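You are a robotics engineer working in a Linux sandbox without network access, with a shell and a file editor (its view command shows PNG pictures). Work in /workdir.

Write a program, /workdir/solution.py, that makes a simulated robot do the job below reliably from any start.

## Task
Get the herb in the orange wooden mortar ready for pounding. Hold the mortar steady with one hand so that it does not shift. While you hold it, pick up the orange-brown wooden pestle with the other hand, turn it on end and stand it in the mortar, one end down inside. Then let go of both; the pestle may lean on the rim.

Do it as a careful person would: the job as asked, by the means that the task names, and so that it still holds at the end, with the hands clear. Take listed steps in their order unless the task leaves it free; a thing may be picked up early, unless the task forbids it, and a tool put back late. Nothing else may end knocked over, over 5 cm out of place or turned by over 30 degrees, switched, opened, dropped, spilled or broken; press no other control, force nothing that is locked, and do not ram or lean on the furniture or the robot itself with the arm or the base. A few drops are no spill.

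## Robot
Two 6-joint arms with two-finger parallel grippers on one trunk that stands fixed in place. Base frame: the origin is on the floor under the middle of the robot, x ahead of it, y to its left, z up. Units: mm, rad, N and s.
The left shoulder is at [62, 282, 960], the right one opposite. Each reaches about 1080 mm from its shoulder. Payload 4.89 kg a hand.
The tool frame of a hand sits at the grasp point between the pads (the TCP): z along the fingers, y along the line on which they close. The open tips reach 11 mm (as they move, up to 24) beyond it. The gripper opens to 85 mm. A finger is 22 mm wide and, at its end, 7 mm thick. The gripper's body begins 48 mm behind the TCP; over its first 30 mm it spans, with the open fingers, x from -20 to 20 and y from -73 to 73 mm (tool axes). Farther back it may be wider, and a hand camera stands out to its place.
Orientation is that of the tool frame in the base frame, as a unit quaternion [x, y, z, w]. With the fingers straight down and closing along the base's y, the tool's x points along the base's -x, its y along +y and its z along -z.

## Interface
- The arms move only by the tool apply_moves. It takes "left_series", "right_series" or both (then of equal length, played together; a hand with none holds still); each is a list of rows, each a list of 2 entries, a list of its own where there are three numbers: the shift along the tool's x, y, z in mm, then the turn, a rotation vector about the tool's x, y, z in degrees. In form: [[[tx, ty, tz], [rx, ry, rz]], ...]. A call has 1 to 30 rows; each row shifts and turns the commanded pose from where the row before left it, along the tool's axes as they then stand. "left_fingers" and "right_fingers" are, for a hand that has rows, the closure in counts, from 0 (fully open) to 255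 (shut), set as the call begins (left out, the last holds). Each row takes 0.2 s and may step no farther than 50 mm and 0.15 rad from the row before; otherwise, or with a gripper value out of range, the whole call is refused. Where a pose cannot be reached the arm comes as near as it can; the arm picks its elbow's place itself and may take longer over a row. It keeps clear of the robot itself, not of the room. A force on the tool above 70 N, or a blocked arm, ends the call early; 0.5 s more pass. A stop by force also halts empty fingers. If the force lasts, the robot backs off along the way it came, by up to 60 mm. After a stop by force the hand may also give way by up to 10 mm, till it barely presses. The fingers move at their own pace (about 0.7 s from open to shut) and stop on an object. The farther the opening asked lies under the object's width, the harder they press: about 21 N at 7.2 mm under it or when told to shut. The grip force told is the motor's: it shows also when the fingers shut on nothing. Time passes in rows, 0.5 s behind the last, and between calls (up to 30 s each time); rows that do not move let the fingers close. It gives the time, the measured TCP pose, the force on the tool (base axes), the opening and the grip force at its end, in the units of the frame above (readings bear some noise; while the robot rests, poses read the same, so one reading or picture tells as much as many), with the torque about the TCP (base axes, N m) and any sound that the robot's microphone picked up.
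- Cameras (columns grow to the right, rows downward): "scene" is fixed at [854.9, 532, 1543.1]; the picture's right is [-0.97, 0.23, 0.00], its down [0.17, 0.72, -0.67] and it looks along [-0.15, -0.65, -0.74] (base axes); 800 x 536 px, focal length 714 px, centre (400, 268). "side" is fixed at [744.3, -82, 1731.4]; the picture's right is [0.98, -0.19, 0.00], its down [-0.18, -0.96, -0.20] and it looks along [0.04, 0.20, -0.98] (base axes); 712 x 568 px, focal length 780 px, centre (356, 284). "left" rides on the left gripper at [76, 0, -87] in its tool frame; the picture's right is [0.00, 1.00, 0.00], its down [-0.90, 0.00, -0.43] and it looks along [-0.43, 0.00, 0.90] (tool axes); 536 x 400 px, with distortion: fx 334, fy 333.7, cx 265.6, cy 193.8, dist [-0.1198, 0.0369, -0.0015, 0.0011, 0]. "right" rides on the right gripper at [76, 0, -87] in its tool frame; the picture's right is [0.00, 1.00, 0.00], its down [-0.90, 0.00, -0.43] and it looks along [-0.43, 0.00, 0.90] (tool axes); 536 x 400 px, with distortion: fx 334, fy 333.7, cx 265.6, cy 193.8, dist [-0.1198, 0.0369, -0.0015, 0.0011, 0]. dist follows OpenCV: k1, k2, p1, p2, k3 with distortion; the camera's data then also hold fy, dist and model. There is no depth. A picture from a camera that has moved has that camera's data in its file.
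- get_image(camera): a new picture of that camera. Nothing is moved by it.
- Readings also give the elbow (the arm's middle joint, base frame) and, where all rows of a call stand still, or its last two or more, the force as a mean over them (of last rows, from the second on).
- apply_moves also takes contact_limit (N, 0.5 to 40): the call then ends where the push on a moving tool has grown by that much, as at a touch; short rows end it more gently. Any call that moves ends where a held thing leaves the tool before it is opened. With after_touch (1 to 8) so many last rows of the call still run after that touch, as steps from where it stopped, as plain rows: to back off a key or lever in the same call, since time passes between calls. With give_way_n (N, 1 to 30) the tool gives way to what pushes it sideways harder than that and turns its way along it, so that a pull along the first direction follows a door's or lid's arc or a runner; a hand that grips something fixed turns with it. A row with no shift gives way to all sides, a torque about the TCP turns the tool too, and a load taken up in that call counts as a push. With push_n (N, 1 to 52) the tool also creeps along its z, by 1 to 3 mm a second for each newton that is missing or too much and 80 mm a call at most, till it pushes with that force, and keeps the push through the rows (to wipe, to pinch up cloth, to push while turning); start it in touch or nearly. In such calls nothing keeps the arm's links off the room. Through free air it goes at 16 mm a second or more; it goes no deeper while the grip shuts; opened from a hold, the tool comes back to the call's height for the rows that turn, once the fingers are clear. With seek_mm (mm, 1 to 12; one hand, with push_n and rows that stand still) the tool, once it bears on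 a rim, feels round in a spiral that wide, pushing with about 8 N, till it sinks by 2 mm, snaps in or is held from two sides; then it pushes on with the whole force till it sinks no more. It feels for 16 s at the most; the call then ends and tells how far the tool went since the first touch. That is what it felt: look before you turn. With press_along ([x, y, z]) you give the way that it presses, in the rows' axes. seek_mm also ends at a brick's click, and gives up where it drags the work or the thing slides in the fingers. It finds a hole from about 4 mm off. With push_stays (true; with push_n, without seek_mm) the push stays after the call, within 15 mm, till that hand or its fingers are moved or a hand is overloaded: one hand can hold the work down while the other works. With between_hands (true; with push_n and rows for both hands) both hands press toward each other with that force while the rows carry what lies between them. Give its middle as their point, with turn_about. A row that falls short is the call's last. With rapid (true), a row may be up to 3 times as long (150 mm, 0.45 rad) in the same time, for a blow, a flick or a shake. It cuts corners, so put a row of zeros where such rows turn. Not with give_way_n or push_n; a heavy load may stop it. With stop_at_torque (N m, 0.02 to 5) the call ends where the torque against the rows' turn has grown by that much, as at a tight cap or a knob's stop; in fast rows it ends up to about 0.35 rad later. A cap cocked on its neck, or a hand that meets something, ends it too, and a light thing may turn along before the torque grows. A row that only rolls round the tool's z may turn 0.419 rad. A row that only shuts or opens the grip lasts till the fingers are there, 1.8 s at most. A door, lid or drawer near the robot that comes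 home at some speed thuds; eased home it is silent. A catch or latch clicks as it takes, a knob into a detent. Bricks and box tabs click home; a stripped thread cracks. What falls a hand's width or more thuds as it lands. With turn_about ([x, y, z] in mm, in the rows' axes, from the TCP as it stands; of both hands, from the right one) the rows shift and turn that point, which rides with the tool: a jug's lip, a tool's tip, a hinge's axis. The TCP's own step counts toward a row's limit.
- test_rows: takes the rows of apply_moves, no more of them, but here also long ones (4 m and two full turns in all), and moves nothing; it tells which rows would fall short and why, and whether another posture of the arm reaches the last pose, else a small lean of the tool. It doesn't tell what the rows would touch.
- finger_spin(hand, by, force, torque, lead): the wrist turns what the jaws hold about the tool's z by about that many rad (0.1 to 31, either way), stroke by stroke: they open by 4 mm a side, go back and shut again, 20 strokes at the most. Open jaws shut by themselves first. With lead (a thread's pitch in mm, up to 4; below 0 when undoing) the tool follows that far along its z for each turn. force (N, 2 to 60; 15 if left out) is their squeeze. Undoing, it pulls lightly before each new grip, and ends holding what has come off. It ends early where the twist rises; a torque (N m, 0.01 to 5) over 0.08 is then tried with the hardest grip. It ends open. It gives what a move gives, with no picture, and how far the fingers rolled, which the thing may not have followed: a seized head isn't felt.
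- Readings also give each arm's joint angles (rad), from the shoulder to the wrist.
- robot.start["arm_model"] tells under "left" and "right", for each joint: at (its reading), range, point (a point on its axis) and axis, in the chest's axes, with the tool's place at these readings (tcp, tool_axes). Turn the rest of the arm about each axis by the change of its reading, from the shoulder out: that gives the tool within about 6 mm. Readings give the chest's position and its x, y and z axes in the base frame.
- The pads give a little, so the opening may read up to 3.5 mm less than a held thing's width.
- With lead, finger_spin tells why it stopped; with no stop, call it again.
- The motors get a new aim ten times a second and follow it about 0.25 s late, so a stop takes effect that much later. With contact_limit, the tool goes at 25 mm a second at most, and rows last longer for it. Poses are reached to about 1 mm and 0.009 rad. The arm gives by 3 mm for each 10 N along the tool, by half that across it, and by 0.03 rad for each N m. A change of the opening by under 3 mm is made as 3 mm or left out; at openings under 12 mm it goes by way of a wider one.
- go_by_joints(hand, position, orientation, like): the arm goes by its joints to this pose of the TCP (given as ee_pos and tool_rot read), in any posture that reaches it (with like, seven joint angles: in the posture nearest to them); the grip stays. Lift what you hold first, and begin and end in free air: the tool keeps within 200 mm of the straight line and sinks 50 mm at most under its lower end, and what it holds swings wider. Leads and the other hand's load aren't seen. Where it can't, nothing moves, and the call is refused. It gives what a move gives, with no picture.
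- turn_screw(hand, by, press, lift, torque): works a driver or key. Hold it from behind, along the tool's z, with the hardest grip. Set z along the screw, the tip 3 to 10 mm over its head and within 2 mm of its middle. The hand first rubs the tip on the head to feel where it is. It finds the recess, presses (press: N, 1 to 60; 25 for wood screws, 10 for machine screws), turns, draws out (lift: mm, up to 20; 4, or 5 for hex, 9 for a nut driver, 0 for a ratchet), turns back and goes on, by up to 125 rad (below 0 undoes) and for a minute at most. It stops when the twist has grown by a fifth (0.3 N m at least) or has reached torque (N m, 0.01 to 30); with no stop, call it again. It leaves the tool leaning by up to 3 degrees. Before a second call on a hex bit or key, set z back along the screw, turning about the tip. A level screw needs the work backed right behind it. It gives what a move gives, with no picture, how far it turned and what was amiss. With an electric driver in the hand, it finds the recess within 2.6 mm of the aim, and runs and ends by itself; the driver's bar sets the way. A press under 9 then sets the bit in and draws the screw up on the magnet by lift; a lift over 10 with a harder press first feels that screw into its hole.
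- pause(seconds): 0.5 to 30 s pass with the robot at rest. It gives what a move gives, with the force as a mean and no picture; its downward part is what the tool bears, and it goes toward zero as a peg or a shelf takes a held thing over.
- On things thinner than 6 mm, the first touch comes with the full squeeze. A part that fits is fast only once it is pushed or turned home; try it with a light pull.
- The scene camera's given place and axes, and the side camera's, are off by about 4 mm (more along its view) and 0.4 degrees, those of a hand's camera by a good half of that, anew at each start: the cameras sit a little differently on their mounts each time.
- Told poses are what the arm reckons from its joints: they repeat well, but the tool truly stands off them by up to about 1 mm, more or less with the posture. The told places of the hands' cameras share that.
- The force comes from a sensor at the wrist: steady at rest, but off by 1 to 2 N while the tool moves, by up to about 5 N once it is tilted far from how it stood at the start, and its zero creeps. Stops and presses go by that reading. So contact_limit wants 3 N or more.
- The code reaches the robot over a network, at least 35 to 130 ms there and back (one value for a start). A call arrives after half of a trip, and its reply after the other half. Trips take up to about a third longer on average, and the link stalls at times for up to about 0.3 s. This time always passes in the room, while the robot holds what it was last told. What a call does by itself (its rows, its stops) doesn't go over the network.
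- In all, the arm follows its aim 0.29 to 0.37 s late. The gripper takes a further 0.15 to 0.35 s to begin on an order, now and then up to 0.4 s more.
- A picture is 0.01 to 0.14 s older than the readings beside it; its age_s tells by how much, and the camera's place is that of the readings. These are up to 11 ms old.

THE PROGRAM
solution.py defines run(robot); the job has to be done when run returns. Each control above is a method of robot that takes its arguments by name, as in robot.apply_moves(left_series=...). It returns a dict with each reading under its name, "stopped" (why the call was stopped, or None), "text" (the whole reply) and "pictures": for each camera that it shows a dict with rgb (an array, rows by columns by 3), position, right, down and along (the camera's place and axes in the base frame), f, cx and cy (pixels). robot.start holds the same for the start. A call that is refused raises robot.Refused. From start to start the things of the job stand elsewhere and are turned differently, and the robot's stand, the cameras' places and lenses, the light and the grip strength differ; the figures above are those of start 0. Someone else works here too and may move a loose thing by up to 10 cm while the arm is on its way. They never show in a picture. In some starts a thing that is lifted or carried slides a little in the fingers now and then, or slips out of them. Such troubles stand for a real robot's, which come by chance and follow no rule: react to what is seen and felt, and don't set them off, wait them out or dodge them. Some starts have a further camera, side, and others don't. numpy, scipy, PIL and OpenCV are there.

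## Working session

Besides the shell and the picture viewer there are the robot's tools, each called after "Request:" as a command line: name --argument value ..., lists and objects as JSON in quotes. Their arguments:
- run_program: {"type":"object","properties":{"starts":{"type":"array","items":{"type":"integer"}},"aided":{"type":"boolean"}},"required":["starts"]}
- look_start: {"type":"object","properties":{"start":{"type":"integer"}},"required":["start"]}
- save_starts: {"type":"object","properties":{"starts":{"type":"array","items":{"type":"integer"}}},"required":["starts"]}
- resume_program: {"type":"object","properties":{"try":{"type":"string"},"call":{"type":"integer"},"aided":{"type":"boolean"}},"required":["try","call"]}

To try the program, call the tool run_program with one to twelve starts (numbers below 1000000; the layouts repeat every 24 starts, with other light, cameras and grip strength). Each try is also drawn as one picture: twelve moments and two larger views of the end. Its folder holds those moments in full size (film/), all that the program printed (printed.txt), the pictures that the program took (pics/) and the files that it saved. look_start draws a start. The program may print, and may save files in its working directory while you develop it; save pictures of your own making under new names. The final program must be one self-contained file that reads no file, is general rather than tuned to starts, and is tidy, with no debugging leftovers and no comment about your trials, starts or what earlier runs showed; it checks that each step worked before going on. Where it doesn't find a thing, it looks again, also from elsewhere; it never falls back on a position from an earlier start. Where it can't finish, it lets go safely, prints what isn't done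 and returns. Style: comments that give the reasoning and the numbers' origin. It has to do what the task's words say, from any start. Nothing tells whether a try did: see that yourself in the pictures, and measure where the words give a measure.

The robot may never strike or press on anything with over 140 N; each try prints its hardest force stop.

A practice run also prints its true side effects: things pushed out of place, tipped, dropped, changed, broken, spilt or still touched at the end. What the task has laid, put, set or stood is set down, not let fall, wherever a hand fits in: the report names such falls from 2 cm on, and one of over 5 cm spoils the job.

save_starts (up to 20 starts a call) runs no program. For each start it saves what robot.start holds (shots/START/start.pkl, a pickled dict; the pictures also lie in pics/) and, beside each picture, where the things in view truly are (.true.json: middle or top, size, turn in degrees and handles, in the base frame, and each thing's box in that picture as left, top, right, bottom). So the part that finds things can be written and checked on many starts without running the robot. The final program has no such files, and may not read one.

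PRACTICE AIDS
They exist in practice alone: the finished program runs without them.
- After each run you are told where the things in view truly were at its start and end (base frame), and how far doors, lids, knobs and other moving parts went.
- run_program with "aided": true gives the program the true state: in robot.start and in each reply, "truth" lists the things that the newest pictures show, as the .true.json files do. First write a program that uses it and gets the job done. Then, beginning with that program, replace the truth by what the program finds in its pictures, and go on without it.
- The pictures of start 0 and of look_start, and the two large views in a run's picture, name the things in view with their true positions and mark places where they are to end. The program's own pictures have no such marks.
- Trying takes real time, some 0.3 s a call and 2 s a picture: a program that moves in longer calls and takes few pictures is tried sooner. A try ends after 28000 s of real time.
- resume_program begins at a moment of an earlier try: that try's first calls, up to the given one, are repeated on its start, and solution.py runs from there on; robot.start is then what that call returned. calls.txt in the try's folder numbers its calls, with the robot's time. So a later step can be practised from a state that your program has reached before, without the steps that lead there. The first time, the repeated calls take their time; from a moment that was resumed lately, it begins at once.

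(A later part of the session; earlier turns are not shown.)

View /workdir/runs/023_start81/film.png

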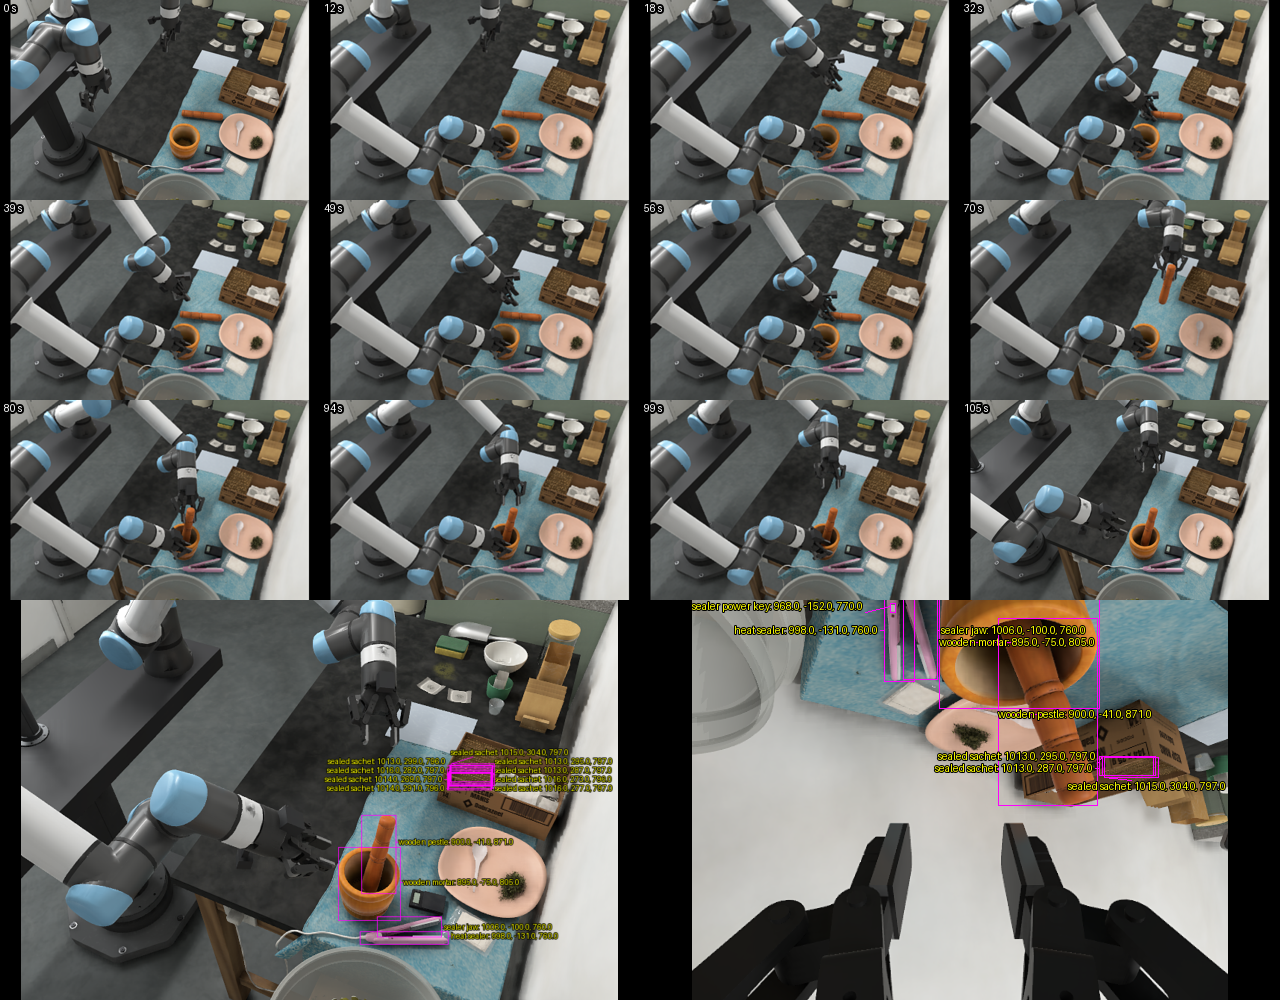

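Request:
run_program --starts '[136,137,138,139,140,141,142,143,144,145,147,148]'

```text
start 136: the program ran to its end; ended at 108 s after 59 calls; force stops 0; side effects: none; picture: runs/024_start136/film.png
truly, at the start (base frame, mm): wooden mortar middle [946.0, -124.0, 805.0], turned -90.0 degrees; wooden pestle middle [963.0, 77.0, 766.0], turned 16.0 degrees; mortar top [946.0, -124.0, 776.0], turned -90.0 degrees; sealer plug middle [675.0, -229.0, 654.0], turned 0.0 degrees; leaf bucket middle [1043.0, -440.0, 758.0], turned -90.0 degrees; sealer power key middle [1018.0, -202.0, 770.0], slid to -0.0 (shut 0.0, open 2.0)
truly, at the end (base frame, mm): wooden mortar middle [947.0, -125.0, 805.0], turned -91.0 degrees; wooden pestle middle [935.0, -92.0, 871.0], turned -73.0 degrees; mortar top [947.0, -125.0, 776.0], turned -91.0 degrees; sealer power key middle [1018.0, -202.0, 770.0], slid to -0.0 (shut 0.0, open 2.0); sealed sachet middle [1065.0, 215.0, 796.0], turned -94.0 degrees; sealed sachet middle [1064.0, 219.0, 797.0], turned -94.0 degrees; sealed sachet middle [1066.0, 223.0, 796.0], turned -94.0 degrees; sealed sachet middle [1066.0, 227.0, 797.0], turned -94.0 degrees; heat sealer middle [1048.0, -181.0, 760.0], turned 24.0 degrees; sealed sachet middle [1063.0, 237.0, 797.0], turned -94.0 degrees; sealed sachet middle [1066.0, 232.0, 797.0], turned -94.0 degrees; sealed sachet middle [1064.0, 241.0, 796.0], turned -94.0 degrees; sealed sachet middle [1063.0, 245.0, 797.0], turned -94.0 degrees; sealed sachet middle [1063.0, 249.0, 796.0], turned -94.0 degrees; sealer jaw middle [1056.0, -150.0, 760.0], turned to 14.7 degrees (shut 15.0, open 0.0); sealed sachet middle [1065.0, 254.0, 797.0], turned -94.0 degrees
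truly, parts that move: sealer power key slides from 0 (shut) to 2 (open) mm: -0 at the start, -0 to -0 on the way, -0 at the end; scale tare key slides from 0 (shut) to 1 (open) mm: -0 at the start, -0 to -0 on the way, -0 at the end; sealer jaw turns from 15 (shut) to 0 (open) degrees: 14.7 at the start, 14.7 to 14.7 on the way, 14.7 at the end; scale power key slides from 0 (shut) to 1 (open) mm: -0 at the start, -0 to -0 on the way, -0 at the end
Setback: the left hand was stopped in row 1 (left hand): the held thing left the tool; the commanded pose is now the measured one.
The pestle's end is seen 14 mm off; the hand allows for it.
Done: the pestle stands in the mortar and both hands are clear.

start 137: the program ran to its end; ended at 82 s after 41 calls; force stops 0; side effects: none; picture: runs/024_start137/film.png
truly, at the start (base frame, mm): wooden mortar middle [946.0, -124.0, 805.0], turned -90.0 degrees; wooden pestle middle [963.0, 77.0, 766.0], turned 16.0 degrees; mortar top [946.0, -124.0, 776.0], turned -90.0 degrees; sealer plug middle [675.0, -229.0, 654.0], turned 0.0 degrees; leaf bucket middle [1043.0, -440.0, 758.0], turned -90.0 degrees
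truly, at the end (base frame, mm): wooden mortar middle [947.0, -124.0, 805.0], turned -91.0 degrees; wooden pestle middle [963.0, -94.0, 872.0], turned -122.0 degrees; mortar top [947.0, -124.0, 776.0], turned -91.0 degrees; sealer power key middle [1018.0, -202.0, 770.0], slid to -0.0 (shut 0.0, open 2.0); heat sealer middle [1048.0, -181.0, 760.0], turned 24.0 degrees; sealer jaw middle [1056.0, -149.0, 760.0], turned to 14.7 degrees (shut 15.0, open 0.0); sealed sachet middle [1065.0, 215.0, 796.0], turned -94.0 degrees; sealed sachet middle [1064.0, 219.0, 797.0], turned -94.0 degrees; sealed sachet middle [1066.0, 223.0, 796.0], turned -94.0 degrees; scale tare key middle [1047.0, -101.0, 762.0], slid to -0.0 (shut 0.0, open 1.0); sealed sachet middle [1066.0, 227.0, 797.0], turned -94.0 degrees; sealed sachet middle [1063.0, 237.0, 797.0], turned -94.0 degrees; sealed sachet middle [1066.0, 232.0, 797.0], turned -94.0 degrees; scale power key middle [1042.0, -65.0, 762.0], slid to -0.0 (shut 0.0, open 1.0); sealed sachet middle [1064.0, 241.0, 796.0], turned -94.0 degrees; sealed sachet middle [1063.0, 246.0, 797.0], turned -94.0 degrees
truly, parts that move: sealer power key slides from 0 (shut) to 2 (open) mm: -0 at the start, -0 to -0 on the way, -0 at the end; scale tare key slides from 0 (shut) to 1 (open) mm: -0 at the start, -0 to -0 on the way, -0 at the end; sealer jaw turns from 15 (shut) to 0 (open) degrees: 14.7 at the start, 14.7 to 14.7 on the way, 14.7 at the end; scale power key slides from 0 (shut) to 1 (open) mm: -0 at the start, -0 to -0 on the way, -0 at the end
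Done: the pestle stands in the mortar and both hands are clear.

start 138: the program ran to its end; ended at 85 s after 41 calls; force stops 0; side effects: none; picture: runs/024_start138/film.png
truly, at the start (base frame, mm): wooden mortar middle [946.0, -124.0, 805.0], turned -90.0 degrees; wooden pestle middle [963.0, 77.0, 766.0], turned 16.0 degrees; mortar top [946.0, -124.0, 776.0], turned -90.0 degrees; sealer plug middle [675.0, -229.0, 654.0], turned 0.0 degrees
truly, at the end (base frame, mm): wooden mortar middle [946.0, -125.0, 805.0], turned -90.0 degrees; wooden pestle middle [962.0, -95.0, 872.0], turned -123.0 degrees; mortar top [946.0, -125.0, 776.0], turned -90.0 degrees; sealer power key middle [1018.0, -202.0, 770.0], slid to -0.0 (shut 0.0, open 2.0); heat sealer middle [1048.0, -181.0, 760.0], turned 24.0 degrees; sealer jaw middle [1056.0, -150.0, 760.0], turned to 14.7 degrees (shut 15.0, open 0.0); sealed sachet middle [1065.0, 215.0, 796.0], turned -94.0 degrees; sealed sachet middle [1064.0, 219.0, 797.0], turned -94.0 degrees; sealed sachet middle [1066.0, 223.0, 796.0], turned -94.0 degrees; scale tare key middle [1047.0, -101.0, 762.0], slid to -0.0 (shut 0.0, open 1.0); sealed sachet middle [1066.0, 227.0, 797.0], turned -94.0 degrees; sealed sachet middle [1063.0, 237.0, 797.0], turned -94.0 degrees; sealed sachet middle [1066.0, 232.0, 797.0], turned -94.0 degrees; scale power key middle [1042.0, -65.0, 762.0], slid to -0.0 (shut 0.0, open 1.0); sealed sachet middle [1064.0, 241.0, 796.0], turned -94.0 degrees; sealed sachet middle [1063.0, 245.0, 797.0], turned -94.0 degrees
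truly, parts that move: scale tare key slides from 0 (shut) to 1 (open) mm: -0 at the start, -0 to -0 on the way, -0 at the end; sealer jaw turns from 15 (shut) to 0 (open) degrees: 14.7 at the start, 14.7 to 14.7 on the way, 14.7 at the end; scale power key slides from 0 (shut) to 1 (open) mm: -0 at the start, -0 to -0 on the way, -0 at the end; sealer power key slides from 0 (shut) to 2 (open) mm: -0 at the start, -0 to -0 on the way, -0 at the end
Done: the pestle stands in the mortar and both hands are clear.

start 139: the program ran to its end; ended at 76 s after 41 calls; force stops 0; side effects: none; picture: runs/024_start139/film.png
truly, at the start (base frame, mm): wooden mortar middle [946.0, -124.0, 805.0], turned -90.0 degrees; wooden pestle middle [963.0, 77.0, 766.0], turned 16.0 degrees; mortar top [946.0, -124.0, 776.0], turned -90.0 degrees; sealer plug middle [675.0, -229.0, 654.0], turned 0.0 degrees
truly, at the end (base frame, mm): wooden mortar middle [946.0, -123.0, 805.0], turned -91.0 degrees; wooden pestle middle [949.0, -89.0, 871.0], turned -99.0 degrees; mortar top [946.0, -123.0, 776.0], turned -91.0 degrees; sealer power key middle [1018.0, -202.0, 770.0], slid to -0.0 (shut 0.0, open 2.0); heat sealer middle [1048.0, -181.0, 760.0], turned 24.0 degrees; sealed sachet middle [1065.0, 215.0, 796.0], turned -94.0 degrees; sealed sachet middle [1064.0, 219.0, 797.0], turned -94.0 degrees; sealed sachet middle [1066.0, 223.0, 796.0], turned -94.0 degrees; sealed sachet middle [1066.0, 227.0, 797.0], turned -94.0 degrees; sealed sachet middle [1063.0, 237.0, 797.0], turned -94.0 degrees; sealed sachet middle [1066.0, 232.0, 797.0], turned -94.0 degrees; sealer jaw middle [1056.0, -150.0, 760.0], turned to 14.7 degrees (shut 15.0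, open 0.0); sealed sachet middle [1064.0, 241.0, 796.0], turned -94.0 degrees; sealed sachet middle [1063.0, 245.0, 797.0], turned -94.0 degrees; sealed sachet middle [1063.0, 249.0, 796.0], turned -94.0 degrees; scale tare key middle [1047.0, -101.0, 762.0], slid to -0.0 (shut 0.0, open 1.0)
truly, parts that move: sealer power key slides from 0 (shut) to 2 (open) mm: -0 at the start, -0 to -0 on the way, -0 at the end; scale tare key slides from 0 (shut) to 1 (open) mm: -0 at the start, -0 to -0 on the way, -0 at the end; sealer jaw turns from 15 (shut) to 0 (open) degrees: 14.7 at the start, 14.7 to 14.7 on the way, 14.7 at the end; scale power key slides from 0 (shut) to 1 (open) mm: -0 at the start, -0 to -0 on the way, -0 at the end
The pestle's end is seen 14 mm off; the hand allows for it.
Done: the pestle stands in the mortar and both hands are clear.

start 140: the program ran to its end; ended at 77 s after 41 calls; force stops 0; side effects: none; picture: runs/024_start140/film.png
truly, at the start (base frame, mm): wooden mortar middle [946.0, -124.0, 805.0], turned -90.0 degrees; wooden pestle middle [963.0, 77.0, 766.0], turned 16.0 degrees; mortar top [946.0, -124.0, 776.0], turned -90.0 degrees; sealer plug middle [675.0, -229.0, 654.0], turned 0.0 degrees; sealer power key middle [1018.0, -202.0, 770.0], slid to -0.0 (shut 0.0, open 2.0)
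truly, at the end (base frame, mm): wooden mortar middle [947.0, -125.0, 805.0], turned -91.0 degrees; wooden pestle middle [963.0, -94.0, 872.0], turned -122.0 degrees; mortar top [947.0, -125.0, 776.0], turned -91.0 degrees; sealer power key middle [1018.0, -202.0, 770.0], slid to -0.0 (shut 0.0, open 2.0); heat sealer middle [1048.0, -181.0, 760.0], turned 24.0 degrees; sealer jaw middle [1056.0, -150.0, 760.0], turned to 14.7 degrees (shut 15.0, open 0.0); sealed sachet middle [1065.0, 215.0, 796.0], turned -94.0 degrees; sealed sachet middle [1064.0, 219.0, 797.0], turned -94.0 degrees; scale tare key middle [1047.0, -101.0, 762.0], slid to -0.0 (shut 0.0, open 1.0); sealed sachet middle [1066.0, 223.0, 796.0], turned -94.0 degrees; sealed sachet middle [1066.0, 227.0, 797.0], turned -94.0 degrees; sealed sachet middle [1063.0, 237.0, 797.0], turned -94.0 degrees; sealed sachet middle [1066.0, 232.0, 797.0], turned -94.0 degrees; scale power key middle [1042.0, -65.0, 762.0], slid to -0.0 (shut 0.0, open 1.0); sealed sachet middle [1064.0, 241.0, 796.0], turned -94.0 degrees; sealed sachet middle [1063.0, 245.0, 797.0], turned -94.0 degrees
truly, parts that move: sealer power key slides from 0 (shut) to 2 (open) mm: -0 at the start, -0 to -0 on the way, -0 at the end; scale tare key slides from 0 (shut) to 1 (open) mm: -0 at the start, -0 to -0 on the way, -0 at the end; sealer jaw turns from 15 (shut) to 0 (open) degrees: 14.7 at the start, 14.7 to 14.7 on the way, 14.7 at the end; scale power key slides from 0 (shut) to 1 (open) mm: -0 at the start, -0 to -0 on the way, -0 at the end
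Done: the pestle stands in the mortar and both hands are clear.

start 141: the program ran to its end; ended at 79 s after 41 calls; force stops 0; side effects: none; picture: runs/024_start141/film.png
truly, at the start (base frame, mm): wooden mortar middle [946.0, -124.0, 805.0], turned -90.0 degrees; wooden pestle middle [963.0, 77.0, 766.0], turned 16.0 degrees; mortar top [946.0, -124.0, 776.0], turned -90.0 degrees; sealer plug middle [675.0, -229.0, 654.0], turned 0.0 degrees
truly, at the end (base frame, mm): wooden mortar middle [947.0, -124.0, 805.0], turned -91.0 degrees; wooden pestle middle [964.0, -94.0, 872.0], turned -122.0 degrees; mortar top [947.0, -124.0, 776.0], turned -91.0 degrees; sealer power key middle [1018.0, -202.0, 770.0], slid to -0.0 (shut 0.0, open 2.0); heat sealer middle [1048.0, -181.0, 760.0], turned 24.0 degrees; sealer jaw middle [1056.0, -150.0, 760.0], turned to 14.7 degrees (shut 15.0, open 0.0); sealed sachet middle [1065.0, 215.0, 796.0], turned -94.0 degrees; sealed sachet middle [1064.0, 219.0, 797.0], turned -94.0 degrees; sealed sachet middle [1066.0, 223.0, 796.0], turned -94.0 degrees; sealed sachet middle [1066.0, 227.0, 797.0], turned -94.0 degrees; scale tare key middle [1047.0, -101.0, 762.0], slid to -0.0 (shut 0.0, open 1.0); sealed sachet middle [1063.0, 237.0, 797.0], turned -94.0 degrees; sealed sachet middle [1066.0, 232.0, 797.0], turned -94.0 degrees; scale power key middle [1042.0, -65.0, 762.0], slid to -0.0 (shut 0.0, open 1.0); sealed sachet middle [1064.0, 241.0, 796.0], turned -94.0 degrees; sealed sachet middle [1063.0, 245.0, 797.0], turned -94.0 degrees
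truly, parts that move: scale tare key slides from 0 (shut) to 1 (open) mm: -0 at the start, -0 to -0 on the way, -0 at the end; sealer jaw turns from 15 (shut) to 0 (open) degrees: 14.7 at the start, 14.7 to 14.7 on the way, 14.7 at the end; scale power key slides from 0 (shut) to 1 (open) mm: -0 at the start, -0 to -0 on the way, -0 at the end; sealer power key slides from 0 (shut) to 2 (open) mm: -0 at the start, -0 to -0 on the way, -0 at the end
Done: the pestle stands in the mortar and both hands are clear.

start 142: the program ran to its end; ended at 129 s after 75 calls; force stops 0; side effects: none; picture: runs/024_start142/film.png
truly, at the start (base frame, mm): wooden mortar middle [946.0, -124.0, 805.0], turned -90.0 degrees; wooden pestle middle [963.0, 77.0, 766.0], turned 16.0 degrees; mortar top [946.0, -124.0, 776.0], turned -90.0 degrees; sealer plug middle [675.0, -229.0, 654.0], turned 0.0 degrees
truly, at the end (base frame, mm): wooden mortar middle [946.0, -124.0, 805.0], turned -91.0 degrees; wooden pestle middle [964.0, -95.0, 872.0], turned -124.0 degrees; mortar top [946.0, -124.0, 776.0], turned -91.0 degrees; sealer power key middle [1018.0, -202.0, 770.0], slid to -0.0 (shut 0.0, open 2.0); heat sealer middle [1048.0, -181.0, 760.0], turned 24.0 degrees; sealer jaw middle [1056.0, -150.0, 760.0], turned to 14.7 degrees (shut 15.0, open 0.0); sealed sachet middle [1065.0, 215.0, 796.0], turned -94.0 degrees; sealed sachet middle [1064.0, 219.0, 797.0], turned -94.0 degrees; scale tare key middle [1047.0, -101.0, 762.0], slid to -0.0 (shut 0.0, open 1.0); sealed sachet middle [1066.0, 223.0, 796.0], turned -94.0 degrees; sealed sachet middle [1066.0, 227.0, 797.0], turned -94.0 degrees; sealed sachet middle [1063.0, 237.0,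 797.0], turned -94.0 degrees; sealed sachet middle [1066.0, 232.0, 797.0], turned -94.0 degrees; scale power key middle [1042.0, -65.0, 762.0], slid to -0.0 (shut 0.0, open 1.0); sealed sachet middle [1064.0, 241.0, 796.0], turned -94.0 degrees; sealed sachet middle [1063.0, 245.0, 797.0], turned -94.0 degrees
truly, parts that move: sealer power key slides from 0 (shut) to 2 (open) mm: -0 at the start, -0 to -0 on the way, -0 at the end; scale tare key slides from 0 (shut) to 1 (open) mm: -0 at the start, -0 to -0 on the way, -0 at the end; sealer jaw turns from 15 (shut) to 0 (open) degrees: 14.7 at the start, 14.7 to 14.7 on the way, 14.7 at the end; scale power key slides from 0 (shut) to 1 (open) mm: -0 at the start, -0 to -0 on the way, -0 at the end
Setback: the left hand was stopped in row 6 (left hand): the held thing left the tool; the commanded pose is now the measured one.
Setback: the left hand was stopped in row 4 (left hand): the held thing left the tool; the commanded pose is now the measured one.
Done: the pestle stands in the mortar and both hands are clear.

start 143: the program ran to its end; ended at 82 s after 41 calls; force stops 0; side effects: none; picture: runs/024_start143/film.png
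truly, at the start (base frame, mm): wooden mortar middle [946.0, -124.0, 805.0], turned -90.0 degrees; wooden pestle middle [963.0, 77.0, 766.0], turned 16.0 degrees; mortar top [946.0, -124.0, 776.0], turned -90.0 degrees; sealer plug middle [675.0, -229.0, 654.0], turned 0.0 degrees; sealer power key middle [1018.0, -202.0, 770.0], slid to -0.0 (shut 0.0, open 2.0)
truly, at the end (base frame, mm): wooden mortar middle [947.0, -124.0, 805.0], turned -91.0 degrees; wooden pestle middle [964.0, -94.0, 872.0], turned -123.0 degrees; mortar top [947.0, -124.0, 776.0], turned -91.0 degrees; sealer power key middle [1018.0, -202.0, 770.0], slid to -0.0 (shut 0.0, open 2.0); heat sealer middle [1048.0, -181.0, 760.0], turned 24.0 degrees; sealer jaw middle [1056.0, -150.0, 760.0], turned to 14.7 degrees (shut 15.0, open 0.0); sealed sachet middle [1064.0, 219.0, 797.0], turned -94.0 degrees; sealed sachet middle [1066.0, 223.0, 796.0], turned -94.0 degrees; sealed sachet middle [1066.0, 227.0, 797.0], turned -94.0 degrees; scale tare key middle [1047.0, -101.0, 762.0], slid to -0.0 (shut 0.0, open 1.0); sealed sachet middle [1063.0, 237.0, 797.0], turned -94.0 degrees; sealed sachet middle [1066.0, 232.0, 797.0], turned -94.0 degrees; scale power key middle [1042.0, -65.0, 762.0], slid to -0.0 (shut 0.0, open 1.0); sealed sachet middle [1064.0, 241.0, 796.0], turned -94.0 degrees; sealed sachet middle [1063.0, 245.0, 797.0], turned -94.0 degrees; sealed sachet middle [1063.0, 249.0, 796.0], turned -94.0 degrees
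truly, parts that move: sealer power key slides from 0 (shut) to 2 (open) mm: -0 at the start, -0 to -0 on the way, -0 at the end; scale tare key slides from 0 (shut) to 1 (open) mm: -0 at the start, -0 to -0 on the way, -0 at the end; sealer jaw turns from 15 (shut) to 0 (open) degrees: 14.7 at the start, 14.7 to 14.7 on the way, 14.7 at the end; scale power key slides from 0 (shut) to 1 (open) mm: -0 at the start, -0 to -0 on the way, -0 at the end
Done: the pestle stands in the mortar and both hands are clear.

start 144: the program ran to its end; ended at 78 s after 41 calls; force stops 0; side effects: none; picture: runs/024_start144/film.png
truly, at the start (base frame, mm): wooden mortar middle [896.0, -74.0, 805.0], turned -90.0 degrees; wooden pestle middle [913.0, 127.0, 766.0], turned 16.0 degrees; mortar top [896.0, -74.0, 776.0], turned -90.0 degrees; spare plastic liner sheet middle [865.0, 521.0, 749.0], its own corners [[755.0, 606.0, 749.0], [755.0, 436.0, 749.0], [975.0, 436.0, 750.0], [975.0, 606.0, 749.0]], 100% lying open; sealer plug middle [625.0, -179.0, 654.0], turned 0.0 degrees; sealer power key middle [968.0, -152.0, 770.0], slid to -0.0 (shut 0.0, open 2.0); leaf bucket middle [993.0, -390.0, 758.0], turned -90.0 degrees; sealed sachet middle [1016.0, 330.0, 797.0], turned -94.0 degrees; sealed sachet middle [1017.0, 342.0, 797.0], turned -94.0 degrees; sealed sachet middle [1016.0, 320.0, 797.0], turned -94.0 degrees; sealed sachet middle [1015.0, 325.0, 795.0], turned -94.0 degrees; sealed sachet middle [1015.0, 312.0, 797.0], turned -94.0 degrees; sealed sachet middle [1017.0, 350.0, 797.0], turned -94.0 degrees; sealed sachet middle [1016.0, 338.0, 796.0], turned -94.0 degrees; sealed sachet middle [1016.0, 316.0, 797.0], turned -94.0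 degrees; sealed sachet middle [1013.0, 295.0, 797.0], turned -94.0 degrees
truly, at the end (base frame, mm): wooden mortar middle [895.0, -76.0, 805.0], turned -89.0 degrees; wooden pestle middle [911.0, -46.0, 872.0], turned -122.0 degrees; mortar top [895.0, -76.0, 776.0], turned -89.0 degrees; sealed sachet middle [1014.0, 269.0, 797.0], turned -94.0 degrees; sealed sachet middle [1016.0, 273.0, 796.0], turned -94.0 degrees; sealed sachet middle [1016.0, 277.0, 797.0], turned -94.0 degrees; sealed sachet middle [1016.0, 282.0, 797.0], turned -94.0 degrees; sealed sachet middle [1013.0, 287.0, 797.0], turned -94.0 degrees; sealed sachet middle [1014.0, 291.0, 796.0], turned -94.0 degrees; sealed sachet middle [1013.0, 295.0, 797.0], turned -94.0 degrees; sealed sachet middle [1013.0, 299.0, 796.0], turned -94.0 degrees; sealed sachet middle [1015.0, 304.0, 797.0], turned -94.0 degrees; sealer power key middle [968.0, -152.0, 770.0], slid to -0.0 (shut 0.0, open 2.0); sealed sachet middle [1014.0, 308.0, 796.0], turned -94.0 degrees; sealed sachet middle [1015.0, 312.0, 797.0], turned -94.0 degrees; sealed sachet middle [1016.0, 316.0, 797.0], turned -94.0 degrees
truly, parts that move: sealer power key slides from 0 (shut) to 2 (open) mm: -0 at the start, -0 to -0 on the way, -0 at the end; scale tare key slides from 0 (shut) to 1 (open) mm: -0 at the start, -0 to -0 on the way, -0 at the end; sealer jaw turns from 15 (shut) to 0 (open) degrees: 14.7 at the start, 14.7 to 14.7 on the way, 14.7 at the end; scale power key slides from 0 (shut) to 1 (open) mm: -0 at the start, -0 to -0 on the way, -0 at the end
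Done: the pestle stands in the mortar and both hands are clear.

start 145: the program ran to its end; ended at 81 s after 45 calls; force stops 0; side effects: none; picture: runs/024_start145/film.png
truly, at the start (base frame, mm): wooden mortar middle [896.0, -124.0, 805.0], turned -90.0 degrees; wooden pestle middle [913.0, 77.0, 766.0], turned 16.0 degrees; mortar top [896.0, -124.0, 776.0], turned -90.0 degrees; sealer plug middle [625.0, -229.0, 654.0], turned 0.0 degrees
truly, at the end (base frame, mm): wooden mortar middle [895.0, -125.0, 805.0], turned -89.0 degrees; wooden pestle middle [897.0, -91.0, 870.0], turned -91.0 degrees; mortar top [895.0, -125.0, 776.0], turned -89.0 degrees; sealer power key middle [968.0, -202.0, 770.0], slid to -0.0 (shut 0.0, open 2.0); sealed sachet middle [1015.0, 215.0, 796.0], turned -94.0 degrees; sealed sachet middle [1014.0, 219.0, 797.0], turned -94.0 degrees; sealed sachet middle [1016.0, 223.0, 796.0], turned -94.0 degrees; sealed sachet middle [1016.0, 227.0, 797.0], turned -94.0 degrees; sealed sachet middle [1013.0, 237.0, 797.0], turned -94.0 degrees; sealed sachet middle [1016.0, 232.0, 797.0], turned -94.0 degrees; sealed sachet middle [1014.0, 241.0, 796.0], turned -94.0 degrees; sealed sachet middle [1013.0, 246.0, 797.0], turned -94.0 degrees; sealed sachet middle [1013.0, 249.0, 796.0], turned -94.0 degrees; heat sealer middle [998.0, -181.0, 760.0], turned 24.0 degrees; sealed sachet middle [1015.0, 254.0, 797.0], turned -94.0 degrees; sealed sachet middle [1014.0, 258.0, 796.0], turned -94.0 degrees
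truly, parts that move: sealer power key slides from 0 (shut) to 2 (open) mm: -0 at the start, -0 to -0 on the way, -0 at the end; scale tare key slides from 0 (shut) to 1 (open) mm: -0 at the start, -0 to -0 on the way, -0 at the end; sealer jaw turns from 15 (shut) to 0 (open) degrees: 14.7 at the start, 14.7 to 14.7 on the way, 14.7 at the end; scale power key slides from 0 (shut) to 1 (open) mm: -0 at the start, -0 to -0 on the way, -0 at the end
The pestle's end is seen 9 mm off; the hand allows for it.
The pestle's end is seen 7 mm off; the hand allows for it.
The pestle's end is seen 8 mm off; the hand allows for it.
The pestle's end is seen 9 mm off; the hand allows for it.
Done: the pestle stands in the mortar and both hands are clear.

start 147: the program ran to its end; ended at 81 s after 41 calls; force stops 0; side effects: none; picture: runs/024_start147/film.png
truly, at the start (base frame, mm): wooden mortar middle [896.0, -74.0, 805.0], turned -90.0 degrees; wooden pestle middle [913.0, 127.0, 766.0], turned 16.0 degrees; mortar top [896.0, -74.0, 776.0], turned -90.0 degrees; sealer plug middle [625.0, -179.0, 654.0], turned 0.0 degrees
truly, at the end (base frame, mm): wooden mortar middle [896.0, -74.0, 805.0], turned -90.0 degrees; wooden pestle middle [914.0, -45.0, 872.0], turned -122.0 degrees; mortar top [896.0, -74.0, 776.0], turned -90.0 degrees; sealed sachet middle [1015.0, 265.0, 796.0], turned -94.0 degrees; sealed sachet middle [1014.0, 269.0, 797.0], turned -94.0 degrees; sealed sachet middle [1016.0, 273.0, 796.0], turned -94.0 degrees; sealed sachet middle [1016.0, 277.0, 797.0], turned -94.0 degrees; sealed sachet middle [1016.0, 282.0, 797.0], turned -94.0 degrees; sealed sachet middle [1013.0, 287.0, 797.0], turned -94.0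 degrees; sealed sachet middle [1014.0, 291.0, 796.0], turned -94.0 degrees; sealed sachet middle [1013.0, 295.0, 797.0], turned -94.0 degrees; sealed sachet middle [1013.0, 299.0, 796.0], turned -94.0 degrees; sealed sachet middle [1015.0, 304.0, 797.0], turned -94.0 degrees; sealer power key middle [968.0, -152.0, 770.0], slid to -0.0 (shut 0.0, open 2.0); sealed sachet middle [1014.0, 308.0, 796.0], turned -94.0 degrees; sealed sachet middle [1015.0, 312.0, 797.0], turned -94.0 degrees
truly, parts that move: sealer power key slides from 0 (shut) to 2 (open) mm: -0 at the start, -0 to -0 on the way, -0 at the end; scale tare key slides from 0 (shut) to 1 (open) mm: -0 at the start, -0 to -0 on the way, -0 at the end; sealer jaw turns from 15 (shut) to 0 (open) degrees: 14.7 at the start, 14.7 to 14.7 on the way, 14.7 at the end; scale power key slides from 0 (shut) to 1 (open) mm: -0 at the start, -0 to -0 on the way, -0 at the end
Done: the pestle stands in the mortar and both hands are clear.

start 148: the program ran to its end; ended at 105 s after 59 calls; force stops 0; side effects: none; picture: runs/024_start148/film.png
truly, at the start (base frame, mm): wooden mortar middle [896.0, -124.0, 805.0], turned -90.0 degrees; wooden pestle middle [913.0, 77.0, 766.0], turned 16.0 degrees; mortar top [896.0, -124.0, 776.0], turned -90.0 degrees; leaf bucket middle [993.0, -440.0, 758.0], turned -90.0 degrees; sealer plug middle [625.0, -229.0, 654.0], turned 0.0 degrees; heat sealer middle [998.0, -181.0, 760.0], turned 24.0 degrees
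truly, at the end (base frame, mm): wooden mortar middle [895.0, -123.0, 805.0], turned -90.0 degrees; wooden pestle middle [911.0, -93.0, 872.0], turned -115.0 degrees; mortar top [895.0, -123.0, 776.0], turned -90.0 degrees; sealed sachet middle [1015.0, 215.0, 796.0], turned -94.0 degrees; sealed sachet middle [1014.0, 219.0, 797.0], turned -94.0 degrees; sealed sachet middle [1016.0, 223.0, 796.0], turned -94.0 degrees; sealed sachet middle [1016.0, 227.0, 797.0], turned -94.0 degrees; sealed sachet middle [1016.0, 232.0, 797.0], turned -94.0 degrees; sealed sachet middle [1013.0, 237.0, 797.0], turned -94.0 degrees; sealer power key middle [968.0, -202.0, 770.0], slid to -0.0 (shut 0.0, open 2.0); sealed sachet middle [1014.0, 241.0, 796.0], turned -94.0 degrees; sealed sachet middle [1013.0, 245.0, 797.0], turned -94.0 degrees; sealed sachet middle [1013.0, 249.0, 796.0], turned -94.0 degrees; sealed sachet middle [1015.0, 254.0, 797.0], turned -94.0 degrees; sealed sachet middle [1014.0, 258.0, 796.0], turned -94.0 degrees; sealed sachet middle [1015.0, 262.0, 797.0], turned -94.0 degrees
truly, parts that move: scale tare key slides from 0 (shut) to 1 (open) mm: -0 at the start, -0 to -0 on the way, -0 at the end; sealer jaw turns from 15 (shut) to 0 (open) degrees: 14.7 at the start, 14.7 to 14.7 on the way, 14.7 at the end; scale power key slides from 0 (shut) to 1 (open) mm: -0 at the start, -0 to -0 on the way, -0 at the end; sealer power key slides from 0 (shut) to 2 (open) mm: -0 at the start, -0 to -0 on the way, -0 at the end
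Setback: the left hand was stopped in row 4 (left hand): the held thing left the tool; the commanded pose is now the measured one.
Done: the pestle stands in the mortar and both hands are clear.
```

View /workdir/runs/024_start142/film.png

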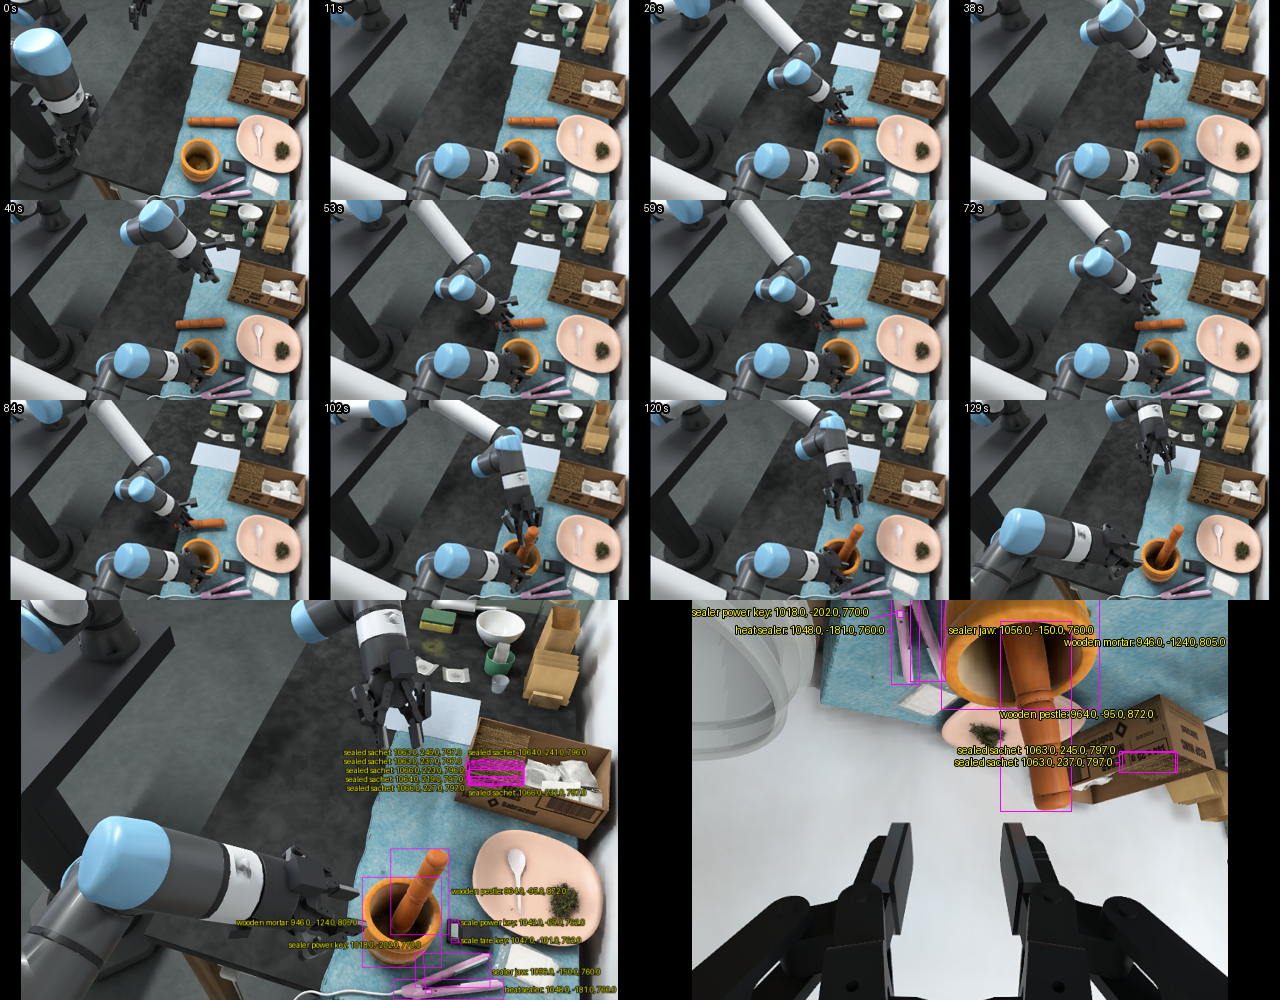

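```bash
cd /workdir && md5sum solution.py dev/solution_v4.py; P=$(ls runs/02[1-4]_*/printed.txt); echo tries $(echo "$P" | wc -l); echo done $(grep -l "^Done" $P | wc -l); echo slip-tries $(grep -l "left the tool" $P | wc -l) slips $(cat $P | grep -c "left the tool"); echo slides $(grep -l "mm off" $P | wc -l); cat $P | grep -v -e "^Done" -e "mm off" -e "left the tool" | head
```

```text
813d5d3926bbec0c3cd0ccd8459611ef  solution.py
813d5d3926bbec0c3cd0ccd8459611ef  dev/solution_v4.py
tries 44
done 44
slip-tries 8 slips 9
slides 12
```

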